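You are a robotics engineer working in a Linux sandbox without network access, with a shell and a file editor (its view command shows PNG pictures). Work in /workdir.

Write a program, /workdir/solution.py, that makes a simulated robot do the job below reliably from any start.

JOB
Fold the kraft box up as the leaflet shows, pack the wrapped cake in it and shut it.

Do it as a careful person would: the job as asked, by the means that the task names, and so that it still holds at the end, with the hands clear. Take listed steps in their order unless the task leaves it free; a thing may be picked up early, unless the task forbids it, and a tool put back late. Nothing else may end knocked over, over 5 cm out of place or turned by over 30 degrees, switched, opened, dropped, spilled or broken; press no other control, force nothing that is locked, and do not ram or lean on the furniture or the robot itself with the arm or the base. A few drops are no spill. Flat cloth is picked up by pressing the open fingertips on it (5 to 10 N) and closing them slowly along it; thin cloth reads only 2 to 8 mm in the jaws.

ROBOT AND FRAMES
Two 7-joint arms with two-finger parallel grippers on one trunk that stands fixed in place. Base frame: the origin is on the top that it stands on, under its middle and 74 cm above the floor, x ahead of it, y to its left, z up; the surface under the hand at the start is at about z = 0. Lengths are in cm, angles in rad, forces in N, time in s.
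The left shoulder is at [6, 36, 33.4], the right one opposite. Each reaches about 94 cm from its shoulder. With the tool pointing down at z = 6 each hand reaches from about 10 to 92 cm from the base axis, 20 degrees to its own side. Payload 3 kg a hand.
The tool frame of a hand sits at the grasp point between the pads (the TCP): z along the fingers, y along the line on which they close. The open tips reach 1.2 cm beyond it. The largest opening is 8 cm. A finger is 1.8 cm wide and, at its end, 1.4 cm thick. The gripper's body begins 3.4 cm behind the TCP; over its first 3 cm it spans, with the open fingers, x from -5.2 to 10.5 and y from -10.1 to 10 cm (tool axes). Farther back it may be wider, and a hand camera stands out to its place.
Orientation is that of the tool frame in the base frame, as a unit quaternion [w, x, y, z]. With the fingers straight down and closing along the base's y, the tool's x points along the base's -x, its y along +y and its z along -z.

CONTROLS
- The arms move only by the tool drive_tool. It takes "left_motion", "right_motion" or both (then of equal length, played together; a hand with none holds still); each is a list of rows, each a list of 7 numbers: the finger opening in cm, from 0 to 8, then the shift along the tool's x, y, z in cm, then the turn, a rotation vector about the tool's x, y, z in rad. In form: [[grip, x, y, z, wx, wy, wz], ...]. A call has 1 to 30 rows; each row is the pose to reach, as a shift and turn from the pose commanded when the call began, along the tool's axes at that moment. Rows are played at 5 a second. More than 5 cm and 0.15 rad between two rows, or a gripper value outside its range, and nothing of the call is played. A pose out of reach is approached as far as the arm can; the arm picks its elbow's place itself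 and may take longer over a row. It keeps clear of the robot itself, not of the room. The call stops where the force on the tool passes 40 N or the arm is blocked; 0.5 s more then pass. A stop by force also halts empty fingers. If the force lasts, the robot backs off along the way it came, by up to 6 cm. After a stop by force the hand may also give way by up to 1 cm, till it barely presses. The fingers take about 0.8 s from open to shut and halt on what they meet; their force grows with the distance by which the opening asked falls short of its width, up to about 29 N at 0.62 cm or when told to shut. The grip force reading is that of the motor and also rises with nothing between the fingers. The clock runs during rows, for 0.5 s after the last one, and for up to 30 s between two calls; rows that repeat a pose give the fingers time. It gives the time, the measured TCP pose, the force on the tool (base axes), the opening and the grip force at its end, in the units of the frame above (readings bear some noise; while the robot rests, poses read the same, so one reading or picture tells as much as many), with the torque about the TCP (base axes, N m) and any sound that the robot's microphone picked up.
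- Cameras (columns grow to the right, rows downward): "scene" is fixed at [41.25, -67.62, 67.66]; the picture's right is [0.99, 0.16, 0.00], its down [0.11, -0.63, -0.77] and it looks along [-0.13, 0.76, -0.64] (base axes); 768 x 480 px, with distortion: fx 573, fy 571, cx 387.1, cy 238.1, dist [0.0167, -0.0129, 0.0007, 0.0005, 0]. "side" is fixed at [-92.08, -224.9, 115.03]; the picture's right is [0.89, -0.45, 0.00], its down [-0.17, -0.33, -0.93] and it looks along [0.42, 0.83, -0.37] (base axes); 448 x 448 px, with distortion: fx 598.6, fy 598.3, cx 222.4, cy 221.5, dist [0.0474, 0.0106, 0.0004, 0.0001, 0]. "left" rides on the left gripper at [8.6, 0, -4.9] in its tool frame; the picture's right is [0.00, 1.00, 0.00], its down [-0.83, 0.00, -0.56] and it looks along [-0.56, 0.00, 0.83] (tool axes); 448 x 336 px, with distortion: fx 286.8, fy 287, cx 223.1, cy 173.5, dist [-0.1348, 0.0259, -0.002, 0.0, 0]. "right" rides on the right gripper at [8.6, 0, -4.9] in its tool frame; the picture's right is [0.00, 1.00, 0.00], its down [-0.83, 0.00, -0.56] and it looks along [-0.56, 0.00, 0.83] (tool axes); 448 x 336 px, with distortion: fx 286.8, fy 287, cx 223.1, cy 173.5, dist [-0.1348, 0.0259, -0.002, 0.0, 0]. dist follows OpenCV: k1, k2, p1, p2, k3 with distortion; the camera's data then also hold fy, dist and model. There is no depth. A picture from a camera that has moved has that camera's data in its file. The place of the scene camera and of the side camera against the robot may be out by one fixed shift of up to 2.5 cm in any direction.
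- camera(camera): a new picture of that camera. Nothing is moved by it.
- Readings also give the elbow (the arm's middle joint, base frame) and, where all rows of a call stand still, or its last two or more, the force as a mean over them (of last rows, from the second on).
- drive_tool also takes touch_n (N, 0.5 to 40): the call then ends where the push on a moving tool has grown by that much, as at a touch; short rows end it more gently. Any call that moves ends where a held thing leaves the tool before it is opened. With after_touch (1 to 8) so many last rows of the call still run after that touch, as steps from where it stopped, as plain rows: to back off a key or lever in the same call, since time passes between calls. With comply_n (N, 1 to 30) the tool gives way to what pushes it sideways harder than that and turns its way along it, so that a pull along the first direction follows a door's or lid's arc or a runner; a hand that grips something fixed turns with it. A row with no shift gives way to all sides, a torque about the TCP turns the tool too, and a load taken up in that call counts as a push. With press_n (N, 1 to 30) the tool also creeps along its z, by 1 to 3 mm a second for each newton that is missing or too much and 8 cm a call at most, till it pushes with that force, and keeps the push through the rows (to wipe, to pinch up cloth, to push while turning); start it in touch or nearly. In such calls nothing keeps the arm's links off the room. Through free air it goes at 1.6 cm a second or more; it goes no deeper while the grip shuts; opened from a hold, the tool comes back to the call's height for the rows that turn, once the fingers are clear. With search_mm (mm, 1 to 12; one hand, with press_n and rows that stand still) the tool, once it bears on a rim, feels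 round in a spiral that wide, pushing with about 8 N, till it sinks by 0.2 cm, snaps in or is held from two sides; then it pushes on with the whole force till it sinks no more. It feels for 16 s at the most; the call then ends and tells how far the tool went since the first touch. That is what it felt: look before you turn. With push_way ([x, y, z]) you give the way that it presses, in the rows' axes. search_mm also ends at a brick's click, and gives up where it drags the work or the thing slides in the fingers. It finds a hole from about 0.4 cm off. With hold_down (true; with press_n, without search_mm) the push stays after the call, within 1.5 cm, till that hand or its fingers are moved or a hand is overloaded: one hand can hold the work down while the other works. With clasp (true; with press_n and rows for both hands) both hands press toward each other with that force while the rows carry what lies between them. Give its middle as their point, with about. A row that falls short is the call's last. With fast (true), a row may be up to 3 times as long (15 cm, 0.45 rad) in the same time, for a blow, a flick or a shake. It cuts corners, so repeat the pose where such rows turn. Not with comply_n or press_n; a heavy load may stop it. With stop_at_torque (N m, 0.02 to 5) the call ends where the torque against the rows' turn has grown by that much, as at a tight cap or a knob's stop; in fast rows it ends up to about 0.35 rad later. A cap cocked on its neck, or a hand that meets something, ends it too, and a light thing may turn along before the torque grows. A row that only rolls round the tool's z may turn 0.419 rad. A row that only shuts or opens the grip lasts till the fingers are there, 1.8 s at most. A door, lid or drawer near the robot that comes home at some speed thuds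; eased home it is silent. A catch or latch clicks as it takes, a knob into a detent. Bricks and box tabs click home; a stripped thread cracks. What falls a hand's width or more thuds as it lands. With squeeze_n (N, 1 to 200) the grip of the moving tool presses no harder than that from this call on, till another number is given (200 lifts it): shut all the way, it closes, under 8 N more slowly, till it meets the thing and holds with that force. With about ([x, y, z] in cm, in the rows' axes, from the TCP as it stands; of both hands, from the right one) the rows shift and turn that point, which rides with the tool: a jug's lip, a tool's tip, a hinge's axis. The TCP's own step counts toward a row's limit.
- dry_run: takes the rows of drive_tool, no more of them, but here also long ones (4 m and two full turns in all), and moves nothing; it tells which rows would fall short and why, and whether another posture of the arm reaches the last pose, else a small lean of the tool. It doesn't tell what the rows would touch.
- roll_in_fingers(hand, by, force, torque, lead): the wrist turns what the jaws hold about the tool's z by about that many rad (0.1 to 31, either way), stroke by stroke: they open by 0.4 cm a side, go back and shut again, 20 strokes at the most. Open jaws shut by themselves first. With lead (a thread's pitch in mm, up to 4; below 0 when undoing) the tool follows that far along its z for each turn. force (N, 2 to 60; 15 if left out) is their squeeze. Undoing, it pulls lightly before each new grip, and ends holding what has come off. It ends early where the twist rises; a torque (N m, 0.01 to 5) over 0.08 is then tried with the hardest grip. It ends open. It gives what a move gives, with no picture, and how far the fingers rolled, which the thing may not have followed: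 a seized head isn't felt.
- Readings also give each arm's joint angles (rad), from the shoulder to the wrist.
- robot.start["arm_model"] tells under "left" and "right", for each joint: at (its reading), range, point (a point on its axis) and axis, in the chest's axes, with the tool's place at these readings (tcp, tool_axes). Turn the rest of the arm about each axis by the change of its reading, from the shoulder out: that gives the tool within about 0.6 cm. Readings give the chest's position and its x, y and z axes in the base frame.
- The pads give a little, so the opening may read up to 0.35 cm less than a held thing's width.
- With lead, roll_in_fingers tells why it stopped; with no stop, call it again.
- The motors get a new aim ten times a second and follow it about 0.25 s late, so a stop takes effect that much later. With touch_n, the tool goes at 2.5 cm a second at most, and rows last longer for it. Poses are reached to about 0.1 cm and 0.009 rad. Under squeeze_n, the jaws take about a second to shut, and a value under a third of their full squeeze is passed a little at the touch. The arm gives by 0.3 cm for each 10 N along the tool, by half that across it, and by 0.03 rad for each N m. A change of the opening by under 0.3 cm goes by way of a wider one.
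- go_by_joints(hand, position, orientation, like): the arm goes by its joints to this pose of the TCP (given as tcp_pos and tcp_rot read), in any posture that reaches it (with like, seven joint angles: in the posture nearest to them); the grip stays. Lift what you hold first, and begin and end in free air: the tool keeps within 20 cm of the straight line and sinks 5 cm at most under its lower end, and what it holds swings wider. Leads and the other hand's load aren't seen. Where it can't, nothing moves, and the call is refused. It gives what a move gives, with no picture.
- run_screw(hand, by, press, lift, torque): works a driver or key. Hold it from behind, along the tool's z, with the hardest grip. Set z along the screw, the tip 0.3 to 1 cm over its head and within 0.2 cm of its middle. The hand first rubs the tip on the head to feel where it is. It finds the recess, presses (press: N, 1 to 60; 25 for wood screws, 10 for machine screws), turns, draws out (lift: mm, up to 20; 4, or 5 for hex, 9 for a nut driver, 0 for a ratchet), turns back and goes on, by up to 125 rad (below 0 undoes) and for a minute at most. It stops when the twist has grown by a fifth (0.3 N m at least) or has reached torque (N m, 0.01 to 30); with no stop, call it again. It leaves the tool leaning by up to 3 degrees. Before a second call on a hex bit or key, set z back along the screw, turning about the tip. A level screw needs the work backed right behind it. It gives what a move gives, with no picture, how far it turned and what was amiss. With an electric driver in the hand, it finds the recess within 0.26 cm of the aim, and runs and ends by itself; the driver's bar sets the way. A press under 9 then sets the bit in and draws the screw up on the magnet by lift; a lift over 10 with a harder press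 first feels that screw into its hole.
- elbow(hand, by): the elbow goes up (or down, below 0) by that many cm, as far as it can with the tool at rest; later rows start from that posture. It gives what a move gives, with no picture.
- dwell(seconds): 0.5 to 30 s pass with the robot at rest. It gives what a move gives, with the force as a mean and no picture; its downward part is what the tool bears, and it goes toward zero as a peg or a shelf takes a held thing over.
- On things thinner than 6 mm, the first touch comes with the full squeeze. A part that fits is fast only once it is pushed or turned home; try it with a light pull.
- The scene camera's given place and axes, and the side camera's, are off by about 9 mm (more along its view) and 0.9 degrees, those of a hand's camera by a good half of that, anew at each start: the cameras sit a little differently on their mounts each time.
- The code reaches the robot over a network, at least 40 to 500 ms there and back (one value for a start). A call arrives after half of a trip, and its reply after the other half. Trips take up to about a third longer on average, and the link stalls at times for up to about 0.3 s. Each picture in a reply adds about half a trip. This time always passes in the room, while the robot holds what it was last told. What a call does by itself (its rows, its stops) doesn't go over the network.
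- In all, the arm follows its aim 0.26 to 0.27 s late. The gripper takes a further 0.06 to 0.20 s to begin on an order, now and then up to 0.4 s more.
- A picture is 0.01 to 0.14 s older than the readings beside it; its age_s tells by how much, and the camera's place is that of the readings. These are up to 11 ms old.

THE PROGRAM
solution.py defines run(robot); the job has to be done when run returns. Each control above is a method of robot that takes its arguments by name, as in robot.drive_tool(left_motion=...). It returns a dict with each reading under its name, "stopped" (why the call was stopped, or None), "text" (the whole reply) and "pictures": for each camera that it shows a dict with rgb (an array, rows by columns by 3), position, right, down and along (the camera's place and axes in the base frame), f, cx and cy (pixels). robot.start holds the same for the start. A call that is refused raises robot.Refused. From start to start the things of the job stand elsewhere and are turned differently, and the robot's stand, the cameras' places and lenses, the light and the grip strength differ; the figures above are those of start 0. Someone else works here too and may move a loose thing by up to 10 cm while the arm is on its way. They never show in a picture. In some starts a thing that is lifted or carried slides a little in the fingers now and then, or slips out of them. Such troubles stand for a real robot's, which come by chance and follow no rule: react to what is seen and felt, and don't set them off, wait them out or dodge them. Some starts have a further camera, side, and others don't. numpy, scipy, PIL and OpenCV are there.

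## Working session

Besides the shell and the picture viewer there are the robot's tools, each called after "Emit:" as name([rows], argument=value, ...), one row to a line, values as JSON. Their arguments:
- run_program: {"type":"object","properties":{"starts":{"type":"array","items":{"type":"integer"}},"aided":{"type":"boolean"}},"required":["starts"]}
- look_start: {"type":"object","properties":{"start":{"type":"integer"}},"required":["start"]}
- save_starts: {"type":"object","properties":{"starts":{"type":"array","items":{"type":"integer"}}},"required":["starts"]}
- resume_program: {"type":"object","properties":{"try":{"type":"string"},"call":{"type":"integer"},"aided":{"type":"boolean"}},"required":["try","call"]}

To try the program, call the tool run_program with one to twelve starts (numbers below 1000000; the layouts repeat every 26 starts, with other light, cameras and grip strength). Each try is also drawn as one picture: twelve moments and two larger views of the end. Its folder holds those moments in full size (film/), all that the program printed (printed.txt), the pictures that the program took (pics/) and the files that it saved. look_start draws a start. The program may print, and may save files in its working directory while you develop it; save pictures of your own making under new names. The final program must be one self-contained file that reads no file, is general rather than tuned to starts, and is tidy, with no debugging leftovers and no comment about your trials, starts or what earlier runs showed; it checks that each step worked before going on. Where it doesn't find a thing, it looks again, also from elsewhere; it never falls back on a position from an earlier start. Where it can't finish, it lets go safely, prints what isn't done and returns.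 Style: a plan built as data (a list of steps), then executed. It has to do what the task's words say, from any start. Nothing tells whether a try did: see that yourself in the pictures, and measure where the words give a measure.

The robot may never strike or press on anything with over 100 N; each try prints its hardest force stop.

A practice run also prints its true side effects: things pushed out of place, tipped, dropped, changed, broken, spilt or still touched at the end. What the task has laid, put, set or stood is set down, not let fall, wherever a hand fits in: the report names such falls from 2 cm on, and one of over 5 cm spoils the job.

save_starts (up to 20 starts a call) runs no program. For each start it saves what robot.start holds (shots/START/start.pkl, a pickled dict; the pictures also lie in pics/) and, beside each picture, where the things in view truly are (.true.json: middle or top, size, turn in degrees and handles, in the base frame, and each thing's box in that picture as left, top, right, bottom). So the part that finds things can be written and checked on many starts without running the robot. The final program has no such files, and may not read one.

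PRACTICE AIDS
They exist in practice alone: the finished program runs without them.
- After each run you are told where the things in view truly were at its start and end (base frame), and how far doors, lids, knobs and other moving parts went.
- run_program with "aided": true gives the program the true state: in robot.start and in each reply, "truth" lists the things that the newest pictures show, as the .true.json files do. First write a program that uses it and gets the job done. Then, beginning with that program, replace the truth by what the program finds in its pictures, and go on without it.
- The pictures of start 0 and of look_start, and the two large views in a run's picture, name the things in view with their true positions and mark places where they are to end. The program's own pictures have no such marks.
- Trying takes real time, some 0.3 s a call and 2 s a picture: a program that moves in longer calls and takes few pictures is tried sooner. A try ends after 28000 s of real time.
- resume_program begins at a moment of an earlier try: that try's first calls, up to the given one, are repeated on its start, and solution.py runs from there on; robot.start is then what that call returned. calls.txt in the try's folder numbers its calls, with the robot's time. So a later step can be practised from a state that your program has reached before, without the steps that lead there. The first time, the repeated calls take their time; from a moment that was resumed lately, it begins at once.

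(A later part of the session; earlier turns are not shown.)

```bash
cd /workdir; cat src/f_see.py src/x_dev.py t_a.py; cat lg.sh sm.py
```

```text
# ---------------------------------------------------------------- where to look from

LENS_AT, LENS = vec(8.6, 0, -4.9), np.c_[vec(0, 1, 0), vec(-0.829, 0, -0.559), vec(-0.559, 0, 0.829)]
BODY = np.array(
    [(x, 0, z, 5.6) for x in (0, -7) for z in (3, 8)] + [(-0.4 * (z - 8), 0, z, 3.2) for z in range(12, 90, 4)]
    + [(x, 36 * s, z, 9.8) for s in BOTH for x in (-1, 6) for z in (3, 9)]
    + [(6, 36 * s, z, 8.5) for s in BOTH for z in (17, 25, 33)])


def hidden(eye, points, spheres):
    """Which points lie behind any of the spheres (x, y, z, radius) as seen from the eye."""
    rays, centres = points - eye, spheres[:, :3] - eye
    nearest = unit(rays) @ centres.T
    along = np.clip(nearest, 0, norm(rays, axis=-1, keepdims=True))
    return (dot(centres, centres).T - 2 * along * nearest + along ** 2 < spheres[:, 3] ** 2).any(-1)


def blockers(arms, hand):
    """The spheres of the robot that may come into the view of a hand's camera."""
    spheres = [np.c_[S, RADII][len(HAND) + 2 if name == hand else 0:] for name, S in arms.items()]
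    return np.concatenate([BODY, *spheres])


def finger_spheres(p, R, opening):
    joints = np.array([(0, s * (opening / 2 + y), z) for s in BOTH for y, z in ((0.7, 0.4), (0.9, -0.7), (1.4, -1.9), (1.9, -3.2))])
    return np.c_[p + joints @ R.T, np.full(len(joints), 1.35)]


def viewpoints(target, distances):
    """Tool poses that aim a hand's camera at a target from above."""
    for yaw, tilt, distance in product(range(0, 360, 20), (-20, 0, 17, 32), distances):
        R = yawed(rad(yaw)) @ tool(-UP, EU) @ turn(rad(tilt) * EV)
        yield target - R @ (LENS_AT + distance * LENS @ vec(0, -0.1, 1)), R


def in_sight(p, R, points, spheres):
    """Which points a hand's camera sees from a tool pose."""
    eye = p + R @ LENS_AT
    x, y, z = ((points - eye) @ R @ LENS).T
    return (abs(x) < 0.8 * z) & (y > -0.6 * z) & (y < 0.35 * z) & ~hidden(eye, points, spheres)


# ---------------------------------------------------------------- finding things in pictures

CANVAS = 500, 380
MIDDLE = (vec(*CANVAS) - 1) / 2
CARD_WARMTH = 0.19, 0.235


class Camera:
    """What is learnt about a hand's camera: how it sits on its mount, and how warm the table looks to it."""

    def __init__(self):
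        self.mount, self.table = np.zeros(6), (0, 0)

    def learn_table(self, views, points):
        """Take the table's colour from points of which most lie on bare table."""
        red = [view.at(np.where(view.burnt < 0.9, view.warmth[0], np.nan), points) for view in views]
        green = [view.at(view.warmth[1], points) for view in views]
        self.table = np.nanpercentile(red, 35), np.nanpercentile(green, 10)


class View:
    """A picture without distortion, as warmth, which shadows hardly change; the robot is blanked out.

    Warmth is red against green; where red is overexposed, green against blue stands in."""

    def __init__(self, camera, picture, spheres, edges=None):
        """edges: the table's along x; beyond them there may be things that look like card."""
        self.camera, self.f, self.eye = camera, picture['f'], vec(*picture['position'])
        self.axes = np.array([picture[name] for name in ('right', 'down', 'along')], float).T
        lens = np.array([[self.f, 0, picture['cx']], [0, picture['fy'], picture['cy']], [0, 0, 1]])
        ideal = np.array([[self.f, 0, MIDDLE[0]], [0, self.f, MIDDLE[1]], [0, 0, 1]])
        maps = cv2.initUndistortRectifyMap(lens, vec(*picture['dist']), None, ideal, CANVAS, cv2.CV_32FC1)
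        rgb = cv2.GaussianBlur(np.asarray(picture['rgb'], np.float32), (0, 0), 0.7)
        rgb = cv2.remap(rgb, *maps, cv2.INTER_LINEAR, borderValue=(np.nan,) * 3)
        pixels = np.stack(np.meshgrid(*(np.arange(1.5, n, 4) for n in CANVAS)), -1)
        rays = np.dstack([(pixels - MIDDLE) / self.f, np.ones(pixels.shape[:2])]) @ self.axes.T
        ground = self.eye + rays * self.eye[2] / np.maximum(-rays[..., 2:], 0.1)
        covered = hidden(self.eye, ground.reshape(-1, 3), spheres).reshape(pixels.shape[:2])
        rgb[covered.repeat(4, 0).repeat(4, 1)] = np.nan
        self.on_table = (np.digitize(ground[..., 0], edges) == 1).repeat(4, 0).repeat(4, 1) if edges else True
        self.warmth = -np.diff(np.log(rgb.transpose(2, 0, 1) + 6), axis=0)
        self.burnt = np.clip((rgb[..., 0] - 240) / 10, 0, 1)

    def shade(self, level=0.0, gain=1.0, limit=np.inf):
        """Warmth above a level, on a scale with the table at 0, card at 1, the cake near 3 and the tray near -4."""
        red, green = ((self.warmth[i] - self.camera.table[i]) / CARD_WARMTH[i] for i in (0, 1))
        return np.clip(gain * (red + self.burnt * np.maximum(green - red, 0) - level), -limit, limit)

    def pixels(self, points):
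        mount = self.camera.mount
        X = (points - self.eye - self.axes @ mount[:3]) @ (self.axes @ turn(mount[3:]))
        return self.f * X[..., :2] / np.maximum(X[..., 2:], 0.5) + MIDDLE

    def at(self, image, points):
        return sample(image, self.pixels(points), 0)


def sample(image, pixels, order=1):
    return ndimage.map_coordinates(image, [pixels[..., 1], pixels[..., 0]], order=order, cval=np.nan)


def filled(outlines):
    mask = np.zeros(CANVAS[::-1], np.float32)
    for outline in outlines:
        cv2.fillPoly(mask, [np.int32(np.clip(outline, -2e4, 2e4) * 8)], 1, shift=3)
    return mask


def search(views, pattern, centre, spans, steps):
    """The place near centre at which a pattern scores best, and that score per sighting."""
    points, weights, level, gain, bias = pattern
    images, steps = [view.shade(level, gain, 1) + bias for view in views], vec(*steps)
    ticks = [np.arange(-(span // step), span // step + 1) * step for span, step in zip(spans, steps)]
    places = centre + np.stack(np.meshgrid(*ticks), -1).reshape(-1, 3)
    for level in range(1, 6):
        P = placed(places, points)
        scores = sum(np.nan_to_num(view.at(values, P)) @ weights for view, values in zip(views, images))
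        best = places[np.argsort(-scores)[:240 // level ** 2]]
        places = (best[:, None] + np.array(list(product((-1, 0, 1), repeat=3))) * steps / 2 ** level).reshape(-1, 3)
    centre = best[0]
    seen = sum(np.isfinite(view.at(values, placed(centre, points))) @ abs(weights) for view, values in zip(views, images))
    return centre, scores.max() / (seen + 0.2 * abs(weights).sum())


def edge_weights(polygons):
    """A matrix that turns the corners of polygons into points along their edges, and where each polygon's points end."""
    blocks = []
    for corners in polygons:
        own = np.eye(len(corners))
        counts = np.ceil(norm(np.roll(corners, -1, 0) - corners, axis=1) / 0.7).astype(int)
        blocks.append(np.concatenate([np.linspace(a, b, n, endpoint=False) for a, b, n in zip(own, np.roll(own, -1, 0), counts)]))
    return block_diag(*blocks), np.cumsum([len(block) for block in blocks])[:-1]


def outline_errors(view, image, pixels, ends, reach):
    """The points on a shape's outline, their outward normals, and how far out the picture's edge lies (nan: none found)."""
    outlines = np.split(pixels, ends)
    normals = unit(np.concatenate([np.roll(o, -1, 0) - o for o in outlines])) @ [[0, 1], [-1, 0]]
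    mask = filled(outlines)
    side = sample(mask, pixels - 2.5 * normals, 0) - sample(mask, pixels + 2.5 * normals, 0)
    chosen = np.flatnonzero((abs(side) > 0.5) & np.isfinite(sample(image, pixels)))
    normals = normals[chosen] * side[chosen, None]
    profile = sample(image, pixels[chosen, None] + np.arange(-reach - 3.5, reach + 4)[:, None] * normals[:, None])
    drops = profile[:, :-1] - profile[:, 1:]
    windows = np.nan_to_num(np.lib.stride_tricks.sliding_window_view(drops, 7, 1), nan=-9)
    offsets = np.arange(-reach, reach + 1)
    heights = windows @ vec(0.4, 0.8, 1, 1, 1, 0.8, 0.4)
    best = (np.minimum(heights, 0.9) * (1 - 0.5 * abs(offsets) / reach) + 0.1 * windows[..., 3]).argmax(1)
    rows = np.arange(len(chosen))
    mass = np.maximum(windows[rows, best], 0) ** 2
    errors = offsets[best] + mass @ np.arange(-3, 4) / (mass.sum(1) + 1e-9)
    return chosen, normals, np.where(heights[rows, best] > 0.3, errors, np.nan)


def fit(views, shape, guess, doubt, level=0, sign=1, reaches=(24, 16, 10, 7, 5, 4, 4)):
    """Fit the outline of the polygons shape(x) to the edges of something warm (or cold, by sign).

    Gives x, how uncertain it is, and the share of the outline in view that lies on such an edge."""
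    weights, ends = edge_weights(shape(guess))
    images = [view.shade(level, sign, 1.3) for view in views]

    def project(x):
        points = weights @ np.concatenate(shape(x))
        return [view.pixels(points) for view in views]

    x = guess
    for reach in reaches:
        nudged = [project(x + 0.01 * step) for step in np.diag(doubt)]
        slopes, errors = [], []
        for k, pixels in enumerate(project(x)):
            chosen, normals, found = outline_errors(views[k], images[k], pixels, ends, reach)
            slopes.append(np.array([((moved[k] - pixels)[chosen] * normals).sum(1) for moved in nudged]).T / 0.01)
            errors.append(found)
        slopes, errors = np.concatenate(slopes), np.concatenate(errors)
        J, e, step = slopes[np.isfinite(errors)], errors[np.isfinite(errors)], np.zeros(len(x))
        for _ in range(5):
            trust = 0.1 / (1 + ((e - J @ step) / (0.3 * reach)) ** 2) ** 2 / max(1, reach / 7) ** 2
            spread = np.linalg.inv(J.T @ (trust[:, None] * J) + np.eye(len(x)))
            step = spread @ (J.T @ (trust * e) + (guess - x) / doubt)
        x = x + doubt * step
    shape(x)
    return x, doubt * np.sqrt(np.diag(spread)), (abs(e - J @ step) < 2.5).sum() / (len(errors) + 5)


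def block(size, place):
    """The faces of a block at place (x, y, yaw, height of its underside)."""
    low, high = (np.c_[rect(-size[0] / 2, size[0] / 2, -size[1] / 2, size[1] / 2), np.full(4, place[3] + z)] for z in (0, size[2]))
    return [placed(place[:3], face) for face in (high, *(np.array([low[i - 1], low[i], high[i], high[i - 1]]) for i in range(4)))]


def pattern(inside, outside, level, gain, bias=0):
    """Points that should lie above a level of warmth, and points that should not; with bias 1 only the former add to the score."""
    weights = np.r_[np.ones(len(inside)), np.full(len(outside), -len(inside) / max(len(outside), 1))]
    return np.array([*inside, *outside]), weights, level, gain, bias


def ring(u, v, z):
    return np.pad(around(rect(-u, u, -v, v), 3), ((0, 0), (0, 1)), constant_values=z)


def on_leaflet(us, heights):
    return [(u, 13.9 * h - LEAFLET[1] / 2, h * LEAFLET[2]) for u in us for h in heights]


def card_pattern(angles):
    points = np.concatenate([c.mean(0) + k * (around(c, 2) - c.mean(0)) for c in folded(angles).values() for k in (0.85, 0.4)])
    return pattern(points[np.unique(np.round(points / 3.5), axis=0, return_index=True)[1]], [], 0.62, 5)


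TRAY_PATTERN = pattern(ring(5.6, 8.6, 0.9), ring(8, 11, 0), -1.5, -1, 1)
CAKE_PATTERN = pattern([(u, v, 4.8) for u in (-1.8, 0, 1.8) for v in (-5.3, -3.3, 3.3, 5.3)],
                       [*ring(4.5, 8, 4), *((u, v, 4.8) for u in (-1.8, 0, 1.8) for v in (-1, 1))], 1.5, 1)
LEAFLET_PATTERN = pattern(
    on_leaflet((-15, -12, -1.5, 1.5, 12, 15), (0.13, 0.23, 0.42, 0.5, 0.73, 0.77)),
    on_leaflet((-20, -6.8, 6.8, 20), (0.18, 0.46, 0.8)) + on_leaflet((-13.5, 0, 13.5), (0.02, 0.32, 0.62, 0.94)), 0.45, 2)


def fit_box(views, place, angles, doubt=(1.5, 1.5, 0.07)):
    """Fit the box's place and creases; the score grows with the card that the outline covers and the edges that agree."""
    names = list(PANELS)[1:]
    loose = [10 if name in angles and name[0] not in ('outer', 'top', 'inner') else 2 for name in names]

    def shape(x):
        return [placed(x[:3], corners) for corners in folded(dict(zip(names, x[3:]))).values()]

    x, spread, agreement = fit(views, shape, np.r_[place, [angles.get(name, 0) for name in names]], np.r_[doubt, loose])
    covered = sum(np.nansum(np.minimum(view.shade(0.62, 5, 1), view.on_table)
                            * filled([view.pixels(around(c, 1)) for c in shape(x)])) for view in views)
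    return dict(score=covered / 1e4 + agreement, agreement=agreement, place=x[:3], spread=spread[:3] @ [1, 1, 12],
                angles=dict(zip(names, x[3:])))


def calibrate(views, cameras, place):
    """Fit the flat blank's place together with the cameras' seats on their mounts."""
    def shape(x):
        for camera, mount in zip(cameras, x[3:].reshape(-1, 6)):
            camera.mount = mount
        return [placed(x[:3], corners) for corners in folded({}).values()]

    seats = np.tile(np.repeat([0.4, 0.007], 3), len(cameras))
    x, _, agreement = fit(views, shape, np.r_[place, 0 * seats], np.r_[2, 2, 0.1, seats])
    return x[:3], agreement


def find_tray(views, centre, spans, least):
    """The tray's place, or None if it is not in view."""
    place, sure = search(views, TRAY_PATTERN, centre, (*spans, np.pi / 2), (2.5, 2.5, rad(18)))
    x, spread, agreement = fit(views, partial(block, TRAY), np.r_[place, 0], vec(1.5, 1.5, 0.15, 0.1), 0, -1)
    DEBUG.log('    tray %.2f/%.2f' % (sure, agreement), (place * [1, 1, 57.3]).round(1))
    if sure > least and agreement > 0.3 and spread[:3] @ [1, 1, 12] < 1.2:
        return x[:3]


def fit_cake(views, place, floor):
    """How well the brown top of the cake, on both sides of its label, fits near a place; and where."""
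    def shape(x):
        return [placed(x[:3], np.c_[rect(-2.68, 2.68, s * 1.92, s * 6.15), np.full(4, x[3])]) for s in BOTH]

    x, _, agreement = fit(views, shape, np.r_[place, floor + CAKE[2]], vec(1.5, 1.5, 0.15, 0.1), 1.5)
    return agreement, x[:3]


def map_room(views, card):
    """The room as the pictures show it, or None where a thing is missing; card: points of the blank."""
    leaflet, sure = search(views, LEAFLET_PATTERN, vec(10, 0, 0), (60, 48, np.pi), (3, 3, rad(10)))
    tray = find_tray(views, vec(15, 0, 0), (33, 84), 0.3)
    DEBUG.log('   map_room leaflet %.2f' % sure)
    if sure < 0.25 or tray is None:
        return None
    xs, ys, behind = np.arange(-60, 81.0), np.arange(-110, 111.0), np.sign(leaflet[0])
    ground = np.dstack([*np.meshgrid(xs, ys, indexing='ij'), np.zeros((len(xs), len(ys)))])
    shades = np.array([view.at(view.shade(), ground) for view in views])
    plain = np.where(abs(shades - 0.2) < 0.55, shades, np.nan)
    rise = np.convolve(median(plain[:, :, 45:-45].swapaxes(0, 1)), behind * vec(-1, -1, -1, 0, 1, 1, 1), 'same')
    front = xs[np.argmax(np.where((behind * xs < -2) & (behind * xs > -45), rise, -9))]
    back = behind * (behind * placed(leaflet, ring(*LEAFLET[:2] / 2, 0))[:, 0]).max()
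    strip = (xs > min(front, back) + 2) & (xs < max(front, back))
    wall = median(shades[:, strip].transpose(2, 0, 1)) < -0.25
    left, right = (min(abs(ys[wall & (s * ys > 60)]), default=110) - 2 for s in BOTH)
    things = {'leaflet': (leaflet, LEAFLET), 'tray': (tray, TRAY), 'cake': (tray, CAKE + TRAY_FLOOR * UP)}
    odd = strip[:, None] & (abs(ys) < np.where(ys > 0, left, right)) & (np.fmin.reduce(shades) > 0.6) & (cKDTree(card).query(ground)[0] > 5)
    odd &= (block_gap(ground, tray, TRAY) > 2) & (block_gap(ground, leaflet, LEAFLET) > 4)
    odd = ndimage.binary_dilation(ndimage.binary_opening(odd, iterations=2), np.ones((5, 5)))
    for k, (rows, columns) in enumerate(ndimage.find_objects(ndimage.label(odd)[0])):
        x, y = xs[rows], ys[columns]
        things[k] = vec(x.mean(), y.mean(), 0), vec(len(x) - 2, len(y) - 2, 2.5)
    low, high = sorted([back, -85 * behind])
    return Room((low, -right), (high, left), sorted([front, back]), things)


def median(rows):
    """The median of what is known in each row; 0 where nothing is."""
    return np.array([np.median(known) if len(known := row[np.isfinite(row)]) else 0 for row in rows])


import builtins, pickle
SHORT={'front wall':'F','back wall':'B','left front ear':'lfe','right front ear':'rfe','left back ear':'lbe','right back ear':'rbe','left outer wall':'lo','left wall top':'lt','left inner wall':'li','right outer wall':'ro','right wall top':'rt','right inner wall':'ri','lid':'L','left lid wing':'lw','right lid wing':'rw','tuck flap':'T'}
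class Stop(Exception): pass
class Debug:
    def __init__(s): s.cheat=False; s.fails=0; s.patience=7; s.f=None; s.T={}; s.fresh={}; s.n=0; s.pics=True; s.M=[]; s.CK={}; s.step=0; s.Q=[]; s.V=[]; s.tag=''
    def log(s,*a):
        if s.f is None: s.f=open('log.txt','w')
        builtins.print(*a,file=s.f,flush=True)
    def reply(s,r,count=1):
        s.n+=count
        if 'left_tcp_pos' in r: s.Q=s.Q[-1:]+[{h:list(r[h+'_joint angles']) for h in SIDE}]
        tr=r.get('truth') or []
        s.fresh={x['name']:x for x in (tr['things'] if isinstance(tr,dict) else tr)}; s.T.update(s.fresh)
        for l in r.get('text','').split('\n'):
            if l and 'as much as was asked' not in l and not l.startswith(('left_','right_','chest','time_s','right joints','left joints','truth','picture','stops so','hardest press','taken')): s.log('   !!',l[:200])
    def motion(s,rig,m,o):
        if rig.last['stopped'] and 'touch' not in rig.last['stopped'] or 'out of reach' in rig.last['text']: s.log('   ??',s.gaps(s.Q[-1]))
        s.M.append((s.n,s.Q,m,o)); pickle.dump(s.M,open('motions.pkl','wb'))
    def mark(s,job,mid=None):
        d={k:v for k,v in job.__dict__.items() if k not in('rig','room','cameras')}
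        s.CK[s.n]=pickle.dumps((d,{h:c.__dict__ for h,c in job.cameras.items()},job.rig.clicks,job.rig.aim,job.room.__dict__,s.step,mid)); pickle.dump(s.CK,open('ck.pkl','wb'))
    def gaps(s,q):
        A={h:forward(h,np.array(q[h])[None])[2][0] for h in SIDE}
        d=norm(A['left'][:,None]-A['right'],axis=-1)-RADII[:,None]-RADII; i,j=np.unravel_index(d.argmin(),d.shape); out='arms %.1f %d/%d'%(d.min(),i,j)
        for h in SIDE:
            g=(body_gap(A[h],SIDE[h])-RADII)[:-2]; out+=' | %s body %.1f #%d at %s q %s'%(h[0],g.min(),g.argmin(),A[h][g.argmin()].round(),np.round(q[h],2))
        return out
    def truth_angles(s): return {NAME[SHORT[n[10:]]]:x['now'] for n,x in s.fresh.items() if n[10:] in SHORT}
    def err(s,p):
        if 'kraft box' not in s.fresh: return None
        t=true_place(s.T); return np.r_[(yawed(t[2]).T@(p-t))[:2],np.degrees(wrap(p[2]-t[2]))].round(2)
    def fits(s,job,fits,best):
        s.log('    fits',s.tag,*['%s%.2f/%.2f'%('*'*(f is best),f['score'],f['agreement']) for f in fits],'sd %.2f'%best['spread'],'err',s.err(best['place']),
              ' '.join('%s%+.0f'%(KEY[n],best['angles'][n]-a) for n,a in s.truth_angles().items() if abs(best['angles'][n]-a)>6))
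    def judge(s,job,tag,found):
        if tag=='calib': s.log('    calib %.2f'%found['agreement'],s.err(job.place))
        if s.cheat and 'kraft box' in s.fresh:
            job.place=true_place(s.T)
            for n,a in s.truth_angles().items():
                if n in job.state and (n in('front','back','lid','tuck') and not job.held or n[0] in('front ear','back ear') and job.state[n]<65): job.state[n]=round(a)
    def room(s,job):
        r=job.room; s.log('room',r.low.round(),r.high.round(),np.round(r.edges),{k:(p*[1,1,57.3]).round(1).tolist() for k,(p,_) in r.things.items()})
    def cake(s,p,q):
        t=s.fresh.get('wrapped cake'); s.log('    cake %.2f'%q,t and np.r_[p[:2]-t['centre'][:2],(np.degrees(p[2])-t['yaw']+90)%180-90].round(2))
    until=None
    def check(s,build):
        if build.__name__==s.until: s.log('REACHED'); raise Stop()
    def failed(s,job,t):
        s.log('FAILED',t); s.fails+=1
        if s.fails>s.patience: raise Stop()
    def view(s,job,hand,picture,tag=None):
        s.V.append(dict(n=s.n,step=s.step,tag=tag or s.tag,hand=hand,pic={k:(cv2.imencode('.png',v)[1] if k=='rgb' else v) for k,v in picture.items()},last={k:v for k,v in job.rig.last.items() if k.startswith(('left_','right_'))},fresh=dict(s.fresh),T=dict(s.T),place=job.place,state=dict(job.state),held=job.held,angles=job.angles(),cams={h:dict(c.__dict__) for h,c in job.cameras.items()}))
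        with open('views.pkl','ab') as f: pickle.dump(s.V.pop(),f)
    def angles(s): return ' '.join('%s=%.0f'%(SHORT[n[10:]],x['now']) for n,x in sorted(s.fresh.items()) if n[10:] in SHORT and abs(x['now'])>0.7)
    def state(s,job,tag,h=None):
        h=h or (job.held[0] if job.held else 'left'); Z=yawed(job.place[2]).T; g=job.rig; e=s.err(job.place)
        b=s.fresh.get('kraft box')
        s.log('%3d %-6s'%(s.n,tag),h[0],(Z@(g.measured(h)[0]-job.place*[1,1,0])).round(1),'F',(Z@g.reading(h,'contact_force')).round(0),'g=%.2f'%g.measured(h)[2],'|',s.angles(),('box %s t%s'%(e.round(1),b.get('tilt')) if b else ''),'t=%.0f'%g.last['time_s'],'q3',*['%.2f'%g.reading(k,'joint angles')[2] for k in SIDE],'gap %.1f'%arm_gap(*[posture(k,*g.measured(k)[:2])[2] for k in SIDE]),'real %.1f'%arm_gap(*[g.spheres(k) for k in SIDE]),'dev',*['%.1f'%norm(g.spheres(k)-posture(k,*g.measured(k)[:2])[2],axis=1).max() for k in SIDE])
    def look(s,job,h=None):
        if s.pics:
            for c in ([h] if h else ['scene']): job.rig.call('camera',camera=c)
            if not h: s.log('  ALL',' '.join('%s=%.0f'%(SHORT[n[10:]],x['now']) for n,x in sorted(s.T.items()) if n[10:] in SHORT and abs(x['now'])>0.7))
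DEBUG=Debug()
def true_place(T):
    t=T['kraft box']; c=vec(*t['centre'][:2],0); yaw=rad(t['yaw']); best=0
    for n,at in (('lid',None),('tuck flap',None),('back wall',(0,HALF_V)),('front wall',(0,-HALF_V))):
        x=T.get('kraft box '+n)
        if x and at is None and abs(x['pivot'][2]-0.1)<0.06 and n in [k[10:] for k in DEBUG.fresh]:
            d=vec(*x['pivot'])-c
            if norm(d)>best: best=norm(d); y2=np.arctan2(d[1],d[0])-np.pi/2
    if best and abs(wrap(y2-yaw))<0.02: yaw=y2
    return c+yaw*UP
NAME={'F':'front','B':'back','L':'lid','T':'tuck',**{a+b:(n,s) for a,s in (('l',-1),('r',1)) for b,n in (('fe','front ear'),('be','back ear'),('w','wing'),('o','outer'),('t','top'),('i','inner'))}}
KEY={v:k for k,v in NAME.items()}
import base64,os,traceback,time
def run(robot):
    DEBUG.reply(robot.start,0); job=Job(robot); first=0; mid=None; DEBUG.cheat=CHEAT; DEBUG.until=UNTIL
    try:
        if CK:
            d,cams,clicks,job.rig.aim,room,first,mid=pickle.loads(base64.b64decode(CK[0])); DEBUG.n=CK[1]; job.__dict__.update(d); job.rig.clicks=clicks or 0
            for h in SIDE: job.cameras[h].__dict__.update(cams[h])
            job.room.__dict__.update(room); DEBUG.state(job,'resume')
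        else: job.survey()
        if mid:
            build=job.undone(PLAN)[0][1]; j=dict(build(job.state,*mid[0]),choice=mid[0]); job.execute(j,mid[1],mid[2] if CK[2] is None else CK[2])
            if build is not lower_cake: job.confirm(j)
        job.perform(PLAN)
        DEBUG.log('DONE'); job.let_go(); job.park(*SIDE)
    except (Failed,Stop) as e: DEBUG.log('GAVE UP',e)
    except Exception: DEBUG.log('CRASH',traceback.format_exc())
    DEBUG.log('  ALL',' '.join('%s=%.0f'%(SHORT[n[10:]],x['now']) for n,x in sorted(DEBUG.T.items()) if n[10:] in SHORT and abs(x['now'])>0.7),'cpu %.0f'%time.process_time(),'t %.0f'%job.rig.last['time_s'],'calls',DEBUG.n)
#!/bin/bash
# lg.sh run:start range
sed -n "$2p" runs/${1/:/_start}/log.txt | grep -v "   travel " | sed 's/np.float64//g; s/np.int64//g; s/  */ /g; s/\([0-9]\)\.\([] ]\)/\1\2/g; s/ t=[0-9]*//; s/ t0 / /; s/hand out of reach, approached as far as the arm can//' | python3 -c "
import sys,re
last={}
for l in sys.stdin:
    l=l.rstrip()
    if '|' in l and ' q3 ' in l:
        a,b=l.split('|',1); bx=b[b.index('box'):] if 'box' in b else b[b.index('q3'):]
        d=dict(re.findall(r'(\w+)=(-?\d+)',b)); ch=' '.join(k+'='+v for k,v in d.items() if abs(int(v)-int(last.get(k,0)))>2)
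        for k,v in d.items():
            if abs(int(v)-int(last.get(k,0)))>2: last[k]=v
        l=a+'| '+ch+' '+(bx if '$3' else re.sub(' ?q3.*','',bx))
    print(l[:230])
"
import sys,glob,re,os
# sm.py [run] : failures per start, with the lines before
n=sys.argv[1] if sys.argv[1:] else sorted(os.listdir('runs'))[-1][:3]; ctx=int(sys.argv[2]) if sys.argv[2:] else 1
for d in sorted(glob.glob('runs/%s_*'%n)):
    L=[re.sub(r' q3 .*| +(?= )|np.float64|np.int64','',l.rstrip()) for l in open(d+'/log.txt')]; step=''; print('##',d[9:],len(L),'lines')
    for i,l in enumerate(L):
        if l.startswith('CK'): step=l
        if l.startswith(('FAILED','GAVE','CRASH','DONE','EXCUSED')):
            print(' ',i+1,step,'>',l[:150])
            if l.startswith('CRASH'): print('     ',*L[-5:-1],sep='\n      ')
            elif l.startswith(('FAILED','GAVE UP ')) and l!='GAVE UP':
                for k in L[max(0,i-ctx):i]:
                    if not k.startswith('FAILED'): print('       ',k[:190])
        elif '!!' in l and re.search('leant|struck|knock|thud|touch(ed|es)|moved by|Someone',l): print(' ',i+1,step,l[:150])
```

```bash
cd /workdir; cp -r src src_old18; cat q43.py; cat q62.py; grep -n "pick\|shift cake\|FAILED" runs/073_start140/log.txt | cut -c1-160; ls runs | tail -14
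```

```text
from vb import *
import pickle
def load(run,n):
    C=pickle.load(open(glob.glob('runs/%s*/ck.pkl'%run.replace(':','_start'))[0],'rb')); return C,pickle.loads(C[n])
def mkjob(run,n,last=None):
    C,(d,cams,clicks,aim,room,step,mid)=load(run,n)
    job=Job.__new__(Job); job.__dict__.update(d); job.room=Room(); room.pop('parked'); job.room.__dict__.update(room)
    rig=Rig.__new__(Rig); rig.aim=aim; job.rig=rig
    V=[v for v in views(glob.glob('runs/%s*/views.pkl'%run.replace(':','_start'))[0]) if v['n']<=n]; rig.last=dict(V[-1]['last'])
    for h in SIDE:
        if norm(rig.reading(h,'tcp_pos')-aim[h][0])>0.5: rig.last[h+'_joint angles']=posture(h,*aim[h][:2])[0]
    return job,mid,C
if __name__=='__main__':
    C,_=load('070:89',589); print([ (k,pickle.loads(C[k])[-1]) for k in C if k>566])
    job,mid,C=mkjob('070:89',589); print(job.place*D,job.state,job.room.things)
    j=shut_lid(job.state,-1); way=job.world(j['moves'][0][1]['work'][0]); hand='left'
    goal,spare,S=posture(hand,*way[:2]); gaps=partial(job.gaps,hand,job.card())
    print(way[0],way[1][:,2],goal,spare,gaps(goal[None]),job.rig.reading(hand,'joint angles'),gaps(job.rig.reading(hand,'joint angles')[None]))
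    ds=doorstep(hand,goal,gaps); print(ds,forward(hand,ds[None])[0],gaps(ds[None]))
    for e in (goal,ds):
        ends=np.array([job.rig.reading(hand,'joint angles'),e]); print(gaps(np.linspace(*ends,12)).round(1))
        try: print(clear_way(hand,ends,gaps,job.random))
        except Blocked: print('blocked')
from vb import *
for d in sorted(glob.glob('runs/07[023]*/views.pkl')):
    out=[]; last=None
    for v in views(d):
        if 'cake' in v['state'] and 'wrapped cake' in v['fresh'] and 'kraft box' in v['fresh']:
            b=tplace(v); c=pl(v['fresh']['wrapped cake']); x=np.r_[(yawed(b[2]).T@(c-b))[:2],np.degrees(wrap(2*(c[2]-b[2]-np.pi/2))/2)]
            if last is None or norm((x-last)*[1,1,.1])>0.3: out.append('%d[%.1f %.1f %.0f]'%(v['n'],*x)); last=x
    if out: print(d[5:-10],*out)
262:FAILED the box is not as it was seen
409:shift cake left (-3.5, -1, -36, -20) [-20.          15.         -34.23986491]
410:pick -0.4 left (-3.5, -1, -36, -20) [16.09796165]
416:FAILED there is no clear way for an arm
434:shift cake left (-3.5, -1, -36, -12) [-20.          15.         -31.13302153]
435:pick 0.9 left (-3.5, -1, -36, -12) [17.2769194]
441:FAILED there is no clear way for an arm
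460:shift cake left (-2, -1, -36, 0) [-20.          15.         -22.55848524]
461:pick 0.9 left (-2, -1, -36, 0) [17.52377783]
467:FAILED the cake is not between the fingers
483:shift cake left (-2, -1, -36, 0) [-20.          15.         -24.90838095]
484:pick 1.4 left (-2, -1, -36, 0) [16.05177757]
487:FAILED the cake is not where it was seen
503:shift cake left (-2, -1, -36, 0) [-20.          15.         -24.95627579]
504:pick 1.4 left (-2, -1, -36, 0) [16.0531136]
507:FAILED the cake is not where it was seen
523:shift cake left (-2, -1, -36, 0) [-20.          15.         -24.90430386]
524:pick 1.4 left (-2, -1, -36, 0) [16.08078086]
527:FAILED the cake is not where it was seen
543:shift cake left (-2, -1, -36, 0) [-20.          15.         -24.88324317]
544:pick 1.4 left (-2, -1, -36, 0) [16.16458809]
547:FAILED the cake is not where it was seen
072_start85
072_start94
073_start130
073_start132
073_start134
073_start137
073_start140
073_start141
073_start142
073_start146
073_start147
073_start150
073_start152
073_start155
```

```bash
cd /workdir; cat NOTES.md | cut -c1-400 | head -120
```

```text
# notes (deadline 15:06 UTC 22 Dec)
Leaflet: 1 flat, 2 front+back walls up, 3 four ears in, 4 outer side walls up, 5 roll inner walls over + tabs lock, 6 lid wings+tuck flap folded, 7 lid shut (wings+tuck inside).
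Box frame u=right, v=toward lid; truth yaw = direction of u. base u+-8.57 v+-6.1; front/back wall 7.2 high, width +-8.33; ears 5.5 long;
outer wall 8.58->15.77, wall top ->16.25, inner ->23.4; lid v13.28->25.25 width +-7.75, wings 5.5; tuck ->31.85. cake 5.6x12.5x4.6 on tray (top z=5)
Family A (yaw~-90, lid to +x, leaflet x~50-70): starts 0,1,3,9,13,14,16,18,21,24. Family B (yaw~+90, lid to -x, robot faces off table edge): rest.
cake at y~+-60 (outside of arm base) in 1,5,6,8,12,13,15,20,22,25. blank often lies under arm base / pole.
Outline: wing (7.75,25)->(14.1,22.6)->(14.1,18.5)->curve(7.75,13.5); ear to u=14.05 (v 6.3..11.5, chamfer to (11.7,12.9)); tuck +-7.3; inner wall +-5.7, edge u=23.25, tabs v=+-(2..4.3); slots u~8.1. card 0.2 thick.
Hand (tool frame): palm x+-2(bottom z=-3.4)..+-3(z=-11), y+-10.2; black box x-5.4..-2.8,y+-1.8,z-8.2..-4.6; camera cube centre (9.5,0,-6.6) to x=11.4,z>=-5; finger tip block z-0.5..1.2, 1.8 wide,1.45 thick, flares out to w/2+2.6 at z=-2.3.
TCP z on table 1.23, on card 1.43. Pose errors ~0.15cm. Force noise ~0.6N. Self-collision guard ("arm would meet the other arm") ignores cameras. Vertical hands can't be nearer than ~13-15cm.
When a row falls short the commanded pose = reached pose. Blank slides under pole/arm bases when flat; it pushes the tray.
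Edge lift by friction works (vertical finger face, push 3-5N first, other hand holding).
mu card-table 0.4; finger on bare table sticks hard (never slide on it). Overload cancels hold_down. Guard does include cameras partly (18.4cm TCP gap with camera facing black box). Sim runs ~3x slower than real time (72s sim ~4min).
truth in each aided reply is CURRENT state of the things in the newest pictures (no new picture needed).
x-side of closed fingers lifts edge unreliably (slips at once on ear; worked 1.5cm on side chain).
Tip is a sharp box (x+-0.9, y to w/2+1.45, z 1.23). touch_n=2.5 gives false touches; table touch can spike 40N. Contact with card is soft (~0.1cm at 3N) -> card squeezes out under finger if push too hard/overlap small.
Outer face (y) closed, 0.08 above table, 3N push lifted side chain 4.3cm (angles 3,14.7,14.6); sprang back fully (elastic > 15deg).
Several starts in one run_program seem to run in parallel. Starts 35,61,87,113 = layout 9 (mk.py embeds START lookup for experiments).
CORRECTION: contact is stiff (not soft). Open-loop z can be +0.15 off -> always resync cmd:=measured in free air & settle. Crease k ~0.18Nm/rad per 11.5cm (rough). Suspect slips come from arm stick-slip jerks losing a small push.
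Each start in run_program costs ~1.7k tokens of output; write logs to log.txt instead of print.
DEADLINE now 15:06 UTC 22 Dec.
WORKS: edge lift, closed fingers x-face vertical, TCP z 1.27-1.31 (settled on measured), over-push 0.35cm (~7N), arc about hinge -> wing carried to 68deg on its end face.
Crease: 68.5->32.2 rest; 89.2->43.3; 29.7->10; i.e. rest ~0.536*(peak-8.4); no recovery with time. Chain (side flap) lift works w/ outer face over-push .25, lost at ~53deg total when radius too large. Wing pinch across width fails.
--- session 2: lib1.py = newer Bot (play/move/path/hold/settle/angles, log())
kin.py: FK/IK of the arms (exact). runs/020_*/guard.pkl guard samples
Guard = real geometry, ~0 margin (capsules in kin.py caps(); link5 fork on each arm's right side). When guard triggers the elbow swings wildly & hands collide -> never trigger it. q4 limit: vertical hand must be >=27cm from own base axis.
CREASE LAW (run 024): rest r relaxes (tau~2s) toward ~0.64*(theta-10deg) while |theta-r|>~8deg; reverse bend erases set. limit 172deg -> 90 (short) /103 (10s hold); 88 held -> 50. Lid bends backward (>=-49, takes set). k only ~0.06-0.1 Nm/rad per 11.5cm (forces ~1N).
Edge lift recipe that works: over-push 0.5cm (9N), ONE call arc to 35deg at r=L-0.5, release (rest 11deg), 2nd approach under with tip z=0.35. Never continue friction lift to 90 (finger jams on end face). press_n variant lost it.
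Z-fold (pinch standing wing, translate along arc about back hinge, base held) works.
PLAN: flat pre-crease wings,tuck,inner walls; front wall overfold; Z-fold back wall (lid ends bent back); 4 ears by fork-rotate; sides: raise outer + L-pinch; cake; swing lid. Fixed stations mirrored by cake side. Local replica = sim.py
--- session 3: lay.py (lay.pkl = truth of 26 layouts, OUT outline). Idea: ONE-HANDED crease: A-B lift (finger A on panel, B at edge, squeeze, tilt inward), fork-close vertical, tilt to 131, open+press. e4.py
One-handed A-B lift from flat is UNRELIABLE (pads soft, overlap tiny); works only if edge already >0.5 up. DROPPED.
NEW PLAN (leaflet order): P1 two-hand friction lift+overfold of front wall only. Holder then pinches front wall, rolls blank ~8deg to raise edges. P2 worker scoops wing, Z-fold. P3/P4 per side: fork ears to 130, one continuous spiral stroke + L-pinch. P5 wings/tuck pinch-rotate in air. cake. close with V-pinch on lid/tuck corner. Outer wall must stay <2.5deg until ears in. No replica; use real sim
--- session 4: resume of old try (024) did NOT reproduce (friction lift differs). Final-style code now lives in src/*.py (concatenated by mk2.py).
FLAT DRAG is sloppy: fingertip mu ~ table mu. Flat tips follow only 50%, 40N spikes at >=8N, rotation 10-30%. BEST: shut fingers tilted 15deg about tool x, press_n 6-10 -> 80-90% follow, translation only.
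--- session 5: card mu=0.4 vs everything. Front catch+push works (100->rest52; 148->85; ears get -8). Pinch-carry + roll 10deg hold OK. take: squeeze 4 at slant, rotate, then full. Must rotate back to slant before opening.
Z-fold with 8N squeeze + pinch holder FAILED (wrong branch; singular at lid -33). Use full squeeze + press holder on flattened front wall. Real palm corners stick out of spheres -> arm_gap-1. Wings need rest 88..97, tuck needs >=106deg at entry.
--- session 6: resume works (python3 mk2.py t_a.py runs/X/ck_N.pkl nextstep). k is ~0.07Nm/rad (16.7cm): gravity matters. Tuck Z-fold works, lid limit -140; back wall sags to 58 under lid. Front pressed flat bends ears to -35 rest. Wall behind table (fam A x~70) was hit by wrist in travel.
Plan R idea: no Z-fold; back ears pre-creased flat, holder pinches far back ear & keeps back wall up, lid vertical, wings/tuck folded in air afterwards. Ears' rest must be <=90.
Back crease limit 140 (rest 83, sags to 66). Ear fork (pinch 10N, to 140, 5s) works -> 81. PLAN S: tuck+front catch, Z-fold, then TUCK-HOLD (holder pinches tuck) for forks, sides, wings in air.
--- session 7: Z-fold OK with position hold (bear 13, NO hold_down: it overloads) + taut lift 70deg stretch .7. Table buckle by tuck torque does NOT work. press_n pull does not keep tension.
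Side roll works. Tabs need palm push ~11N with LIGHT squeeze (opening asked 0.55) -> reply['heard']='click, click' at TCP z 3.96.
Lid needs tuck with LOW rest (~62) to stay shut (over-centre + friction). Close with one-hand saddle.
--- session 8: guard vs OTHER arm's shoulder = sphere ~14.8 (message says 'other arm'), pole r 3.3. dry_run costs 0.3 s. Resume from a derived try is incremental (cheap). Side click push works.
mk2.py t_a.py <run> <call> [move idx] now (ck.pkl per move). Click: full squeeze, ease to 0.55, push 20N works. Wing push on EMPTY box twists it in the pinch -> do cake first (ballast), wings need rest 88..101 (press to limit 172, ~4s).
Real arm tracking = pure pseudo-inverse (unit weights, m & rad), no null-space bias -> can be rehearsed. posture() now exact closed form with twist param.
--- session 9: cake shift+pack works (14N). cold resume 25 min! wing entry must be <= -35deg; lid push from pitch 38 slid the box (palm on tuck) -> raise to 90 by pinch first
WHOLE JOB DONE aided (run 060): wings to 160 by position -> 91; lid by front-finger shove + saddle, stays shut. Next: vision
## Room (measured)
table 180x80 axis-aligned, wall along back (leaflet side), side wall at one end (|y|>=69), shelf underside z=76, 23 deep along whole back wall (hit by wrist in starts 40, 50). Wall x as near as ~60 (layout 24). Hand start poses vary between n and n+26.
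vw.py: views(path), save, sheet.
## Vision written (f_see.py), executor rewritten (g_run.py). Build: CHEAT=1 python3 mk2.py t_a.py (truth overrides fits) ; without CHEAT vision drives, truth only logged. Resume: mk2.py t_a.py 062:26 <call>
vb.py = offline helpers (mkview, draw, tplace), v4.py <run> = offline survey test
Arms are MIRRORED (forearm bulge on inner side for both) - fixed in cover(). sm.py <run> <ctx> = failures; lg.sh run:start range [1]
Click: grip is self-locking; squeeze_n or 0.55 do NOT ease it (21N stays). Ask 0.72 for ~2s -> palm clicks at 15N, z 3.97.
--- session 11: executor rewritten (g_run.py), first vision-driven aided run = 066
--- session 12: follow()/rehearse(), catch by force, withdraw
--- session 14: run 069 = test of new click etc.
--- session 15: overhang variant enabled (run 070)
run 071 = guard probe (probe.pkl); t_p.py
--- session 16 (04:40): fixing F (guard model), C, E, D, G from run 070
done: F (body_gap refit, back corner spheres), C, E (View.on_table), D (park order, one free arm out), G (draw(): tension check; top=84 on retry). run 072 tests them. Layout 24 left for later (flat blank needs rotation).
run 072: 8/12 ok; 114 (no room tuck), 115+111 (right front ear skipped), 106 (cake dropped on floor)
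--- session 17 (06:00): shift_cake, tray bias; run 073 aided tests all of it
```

```bash
cd /workdir; ./lg.sh 073:140 400,490 | grep -v "tray \|fits" | cut -c1-170; python3 q62.py
```

```text
500 slid r [-4.2 20.7 12.6] F [-1 -0 0] g=0.17 | B=84 lbe=90 li=92 lw=-3 lo=90 lt=87 L=-82 rbe=90 ri=92 rw=-3 ro=90 rt=87 T=65 box [0.1 0 0.3]
 room here 1.9
 cake 0.92 [ 0.19 0.07 -0.24]
shift cake left (-3.5, -1, -36, -20) [-20 15 -34.23986491]
pick -0.4 left (-3.5, -1, -36, -20) [16.09796165]
 cake 0.82 [ 0.6 -0.55 -0.24]
516 cake l [ -5.2 -29.1 4.5] F [-1 -0 -0] g=6.39 | F=84 lfe=90 rfe=90 T=55 box [-0 0 -0]
519 square l [ -4.1 -28.6 4.6] F [-0 1 1] g=5.68 |  box [-0 0 -0]
FAILED there is no clear way for an arm
 ?? arms 31.4 25/32 | l body 1.4 #10 at [ 1 9 10] q [ 2.13 0.06 -0.63 2.98 0.69 0.74 -3.08] | r body 19.8 #30 at [-12 -28 60] q [-0.43 -0.89 -0 2.75 0 1.28 -0.43]
CK 529 lower_cake {'front': 84, 'tuck': 56, ('front ear', 1): 90, ('front ear', -1): 90, 'back': 86, 'lid': -87, ('back ear', 1): 90, ('back ear', -1): 90, ('outer', 1): 
 cake 0.88 [ 0.03 -0.17 -0.34]
== left (-1,) spare 1.7 []
 cake 0.85 [ 0.05 -0.23 -0.32]
 room here 1.7
 cake 0.91 [0.29 0.16 0.87]
shift cake left (-3.5, -1, -36, -12) [-20 15 -31.13302153]
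pick 0.9 left (-3.5, -1, -36, -12) [17.2769194]
 cake 0.83 [ 0.51 -0.45 -0.34]
546 cake l [ -4 -28.9 4.4] F [ 0 -0 -1] g=6.22 |  box [-0.2 0.2 -0 ]
549 square l [ -3.2 -29 4.5] F [ 1 2 -0] g=5.90 |  box [-0.2 0.2 -0 ]
FAILED there is no clear way for an arm
 ?? arms 30.2 21/32 | l body 1.1 #24 at [ 0 8 29] q [ 2.58 0.05 -1.05 2.94 0.54 0.8 -3.06] | r body 19.8 #30 at [-12 -28 60] q [-0.43 -0.89 0 2.75 0 1.28 -0.44]
 ?? arms 30.2 21/32 | l body 0.9 #24 at [ 0 8 29] q [ 2.59 0.06 -1.05 2.94 0.56 0.8 -3.07] | r body 19.8 #30 at [-12 -28 60] q [-0.43 -0.89 0 2.75 0 1.28 -0.44]
CK 561 lower_cake {'front': 84, 'tuck': 56, ('front ear', 1): 90, ('front ear', -1): 90, 'back': 86, 'lid': -87, ('back ear', 1): 90, ('back ear', -1): 90, ('outer', 1): 
 cake 0.90 [ 0.28 0.05 -0.05]
== left (-1,) spare 1.7 []
 cake 0.90 [ 0.35 -0 0.08]
 room here 1.7
 cake 0.89 [ 0.04 -0.01 0.44]
shift cake left (-2, -1, -36, 0) [-20 15 -22.55848524]
pick 0.9 left (-2, -1, -36, 0) [17.52377783]
 cake 0.82 [ 0.57 -0.33 0.44]
573 cake l [ -3.3 -29.6 4.5] F [ 0 -0 -1] g=5.61 |  box [-0.2 0.3 0.1]
 !! stopped in row 4 (left hand): the held thing left the tool; the commanded pose is now the measured one
 ?? arms 29.9 21/32 | l body 1.7 #11 at [ 1 7 15] q [ 1.74 -0.04 -0.26 2.96 0.43 0.81 -2.97] | r body 19.8 #30 at [-12 -28 60] q [-0.43 -0.89 0 2.75 -0 1.28 -0.44]
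FAILED the cake is not between the fingers
CK 580 lower_cake {'front': 84, 'tuck': 57, ('front ear', 1): 90, ('front ear', -1): 90, 'back': 85, 'lid': -87, ('back ear', 1): 90, ('back ear', -1): 90, ('outer', 1): 
 cake 0.70 [-0.15 -0.03 -0.02]
== left (-1,) spare 1.7 []
 cake 0.63 [-0.06 0.04 0.19]
 room here 1.7
 cake 0.92 [0.34 0.18 0.09]
shift cake left (-2, -1, -36, 0) [-20 15 -24.90838095]
pick 1.4 left (-2, -1, -36, 0) [16.05177757]
 cake 0.33 [ 0.17 -0.35 0.24]
FAILED the cake is not where it was seen
CK 593 lower_cake {'front': 84, 'tuck': 57, ('front ear', 1): 90, ('front ear', -1): 90, 'back': 86, 'lid': -87, ('back ear', 1): 90, ('back ear', -1): 90, ('outer', 1): 
070_start100 477[-0.2 0.1 0] 490[-0.3 0.4 1] 503[-0.2 0.1 0] 551[-0.3 -0.3 1]
070_start101 488[0.1 0.2 0] 508[0.1 -0.2 0] 560[-0.0 -0.4 0] 611[0.0 0.0 0]
070_start103 500[-0.2 -0.1 -1] 628[-0.3 0.5 0]
070_start80 552[-0.0 0.1 0] 569[-0.1 0.6 1] 582[-0.3 0.1 0] 632[-0.4 -0.3 0]
070_start85 576[-0.2 0.2 0] 603[0.6 0.0 -7] 616[0.7 -0.3 -7]
070_start89 486[0.1 0.1 0] 512[0.3 -0.2 0]
070_start90 464[-0.1 -0.0 0] 478[-0.3 -0.4 0] 539[-0.1 -1.0 1] 577[-0.1 -0.3 2]
070_start92 590[-0.1 0.3 0] 608[-0.1 0.6 -1] 621[0.0 0.0 1] 675[0.2 -0.4 0]
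070_start95 569[0.1 0.2 0] 595[0.1 -0.4 -1] 653[0.0 -0.6 0]
072_start104 479[-0.2 0.5 0] 510[-0.1 0.2 1] 556[-0.3 -0.2 0]
072_start108 505[-0.1 0.1 0] 590[0.1 -0.2 0]
072_start115 512[0.0 0.1 0] 547[0.1 -0.2 1] 613[0.4 -0.1 2]
072_start120 579[-0.2 1.1 0] 595[-0.9 0.1 0] 613[-0.7 -0.5 -1] 633[-0.7 0.2 -3] 646[-0.5 -0.1 -2] 696[-0.5 -0.6 -2]
072_start126 465[-0.2 0.0 -1] 494[-0.1 -0.2 0] 589[-0.1 -0.5 2]
072_start78 511[0.2 0.0 0] 544[0.1 -0.3 -1]
072_start80 507[0.1 0.3 -0] 587[0.1 -0.2 -1]
072_start85 517[0.0 0.0 -1] 556[-0.3 0.1 0] 600[-0.1 -0.4 1]
072_start94 478[-0.2 0.1 -1] 497[0.4 0.3 -5] 514[0.4 -0.0 -5]
073_start130 480[0.0 0.0 0] 501[0.2 0.3 0] 514[-0.0 -0.4 0] 567[-0.3 -0.9 -1]
073_start132 588[0.0 0.1 0] 605[-0.1 0.4 1] 662[0.0 0.0 1]
073_start134 509[-0.1 0.3 1] 540[-0.3 -0.3 1] 579[-1.3 -0.4 8] 593[-1.2 -0.9 9]
073_start137 598[-0.1 0.0 0] 628[-0.2 -0.4 -1] 680[-0.2 -0.8 -1]
073_start141 462[-0.1 0.1 1] 516[0.2 0.2 0] 549[-0.0 -0.1 0]
073_start142 481[-0.1 0.2 0] 504[-0.3 -0.4 -1] 557[-0.5 -0.6 -2]
073_start146 471[0.1 -0.0 0] 503[0.1 -0.3 1] 554[0.2 -0.7 1] 608[0.3 -0.1 1]
073_start147 529[-0.0 0.1 0] 545[-0.1 0.4 0] 556[-0.3 -0.1 -1] 607[-0.5 -0.4 -1]
073_start150 469[-0.1 -0.1 -1] 482[-0.5 0.2 1] 495[-0.5 -0.1 0] 544[-0.3 -0.6 1]
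073_start152 456[0.4 0.3 0] 469[0.2 0.1 -1] 482[0.2 -0.4 -1] 531[0.3 -0.7 0]
073_start155 465[-0.2 0.1 -1] 541[-0.3 -0.2 0]
```

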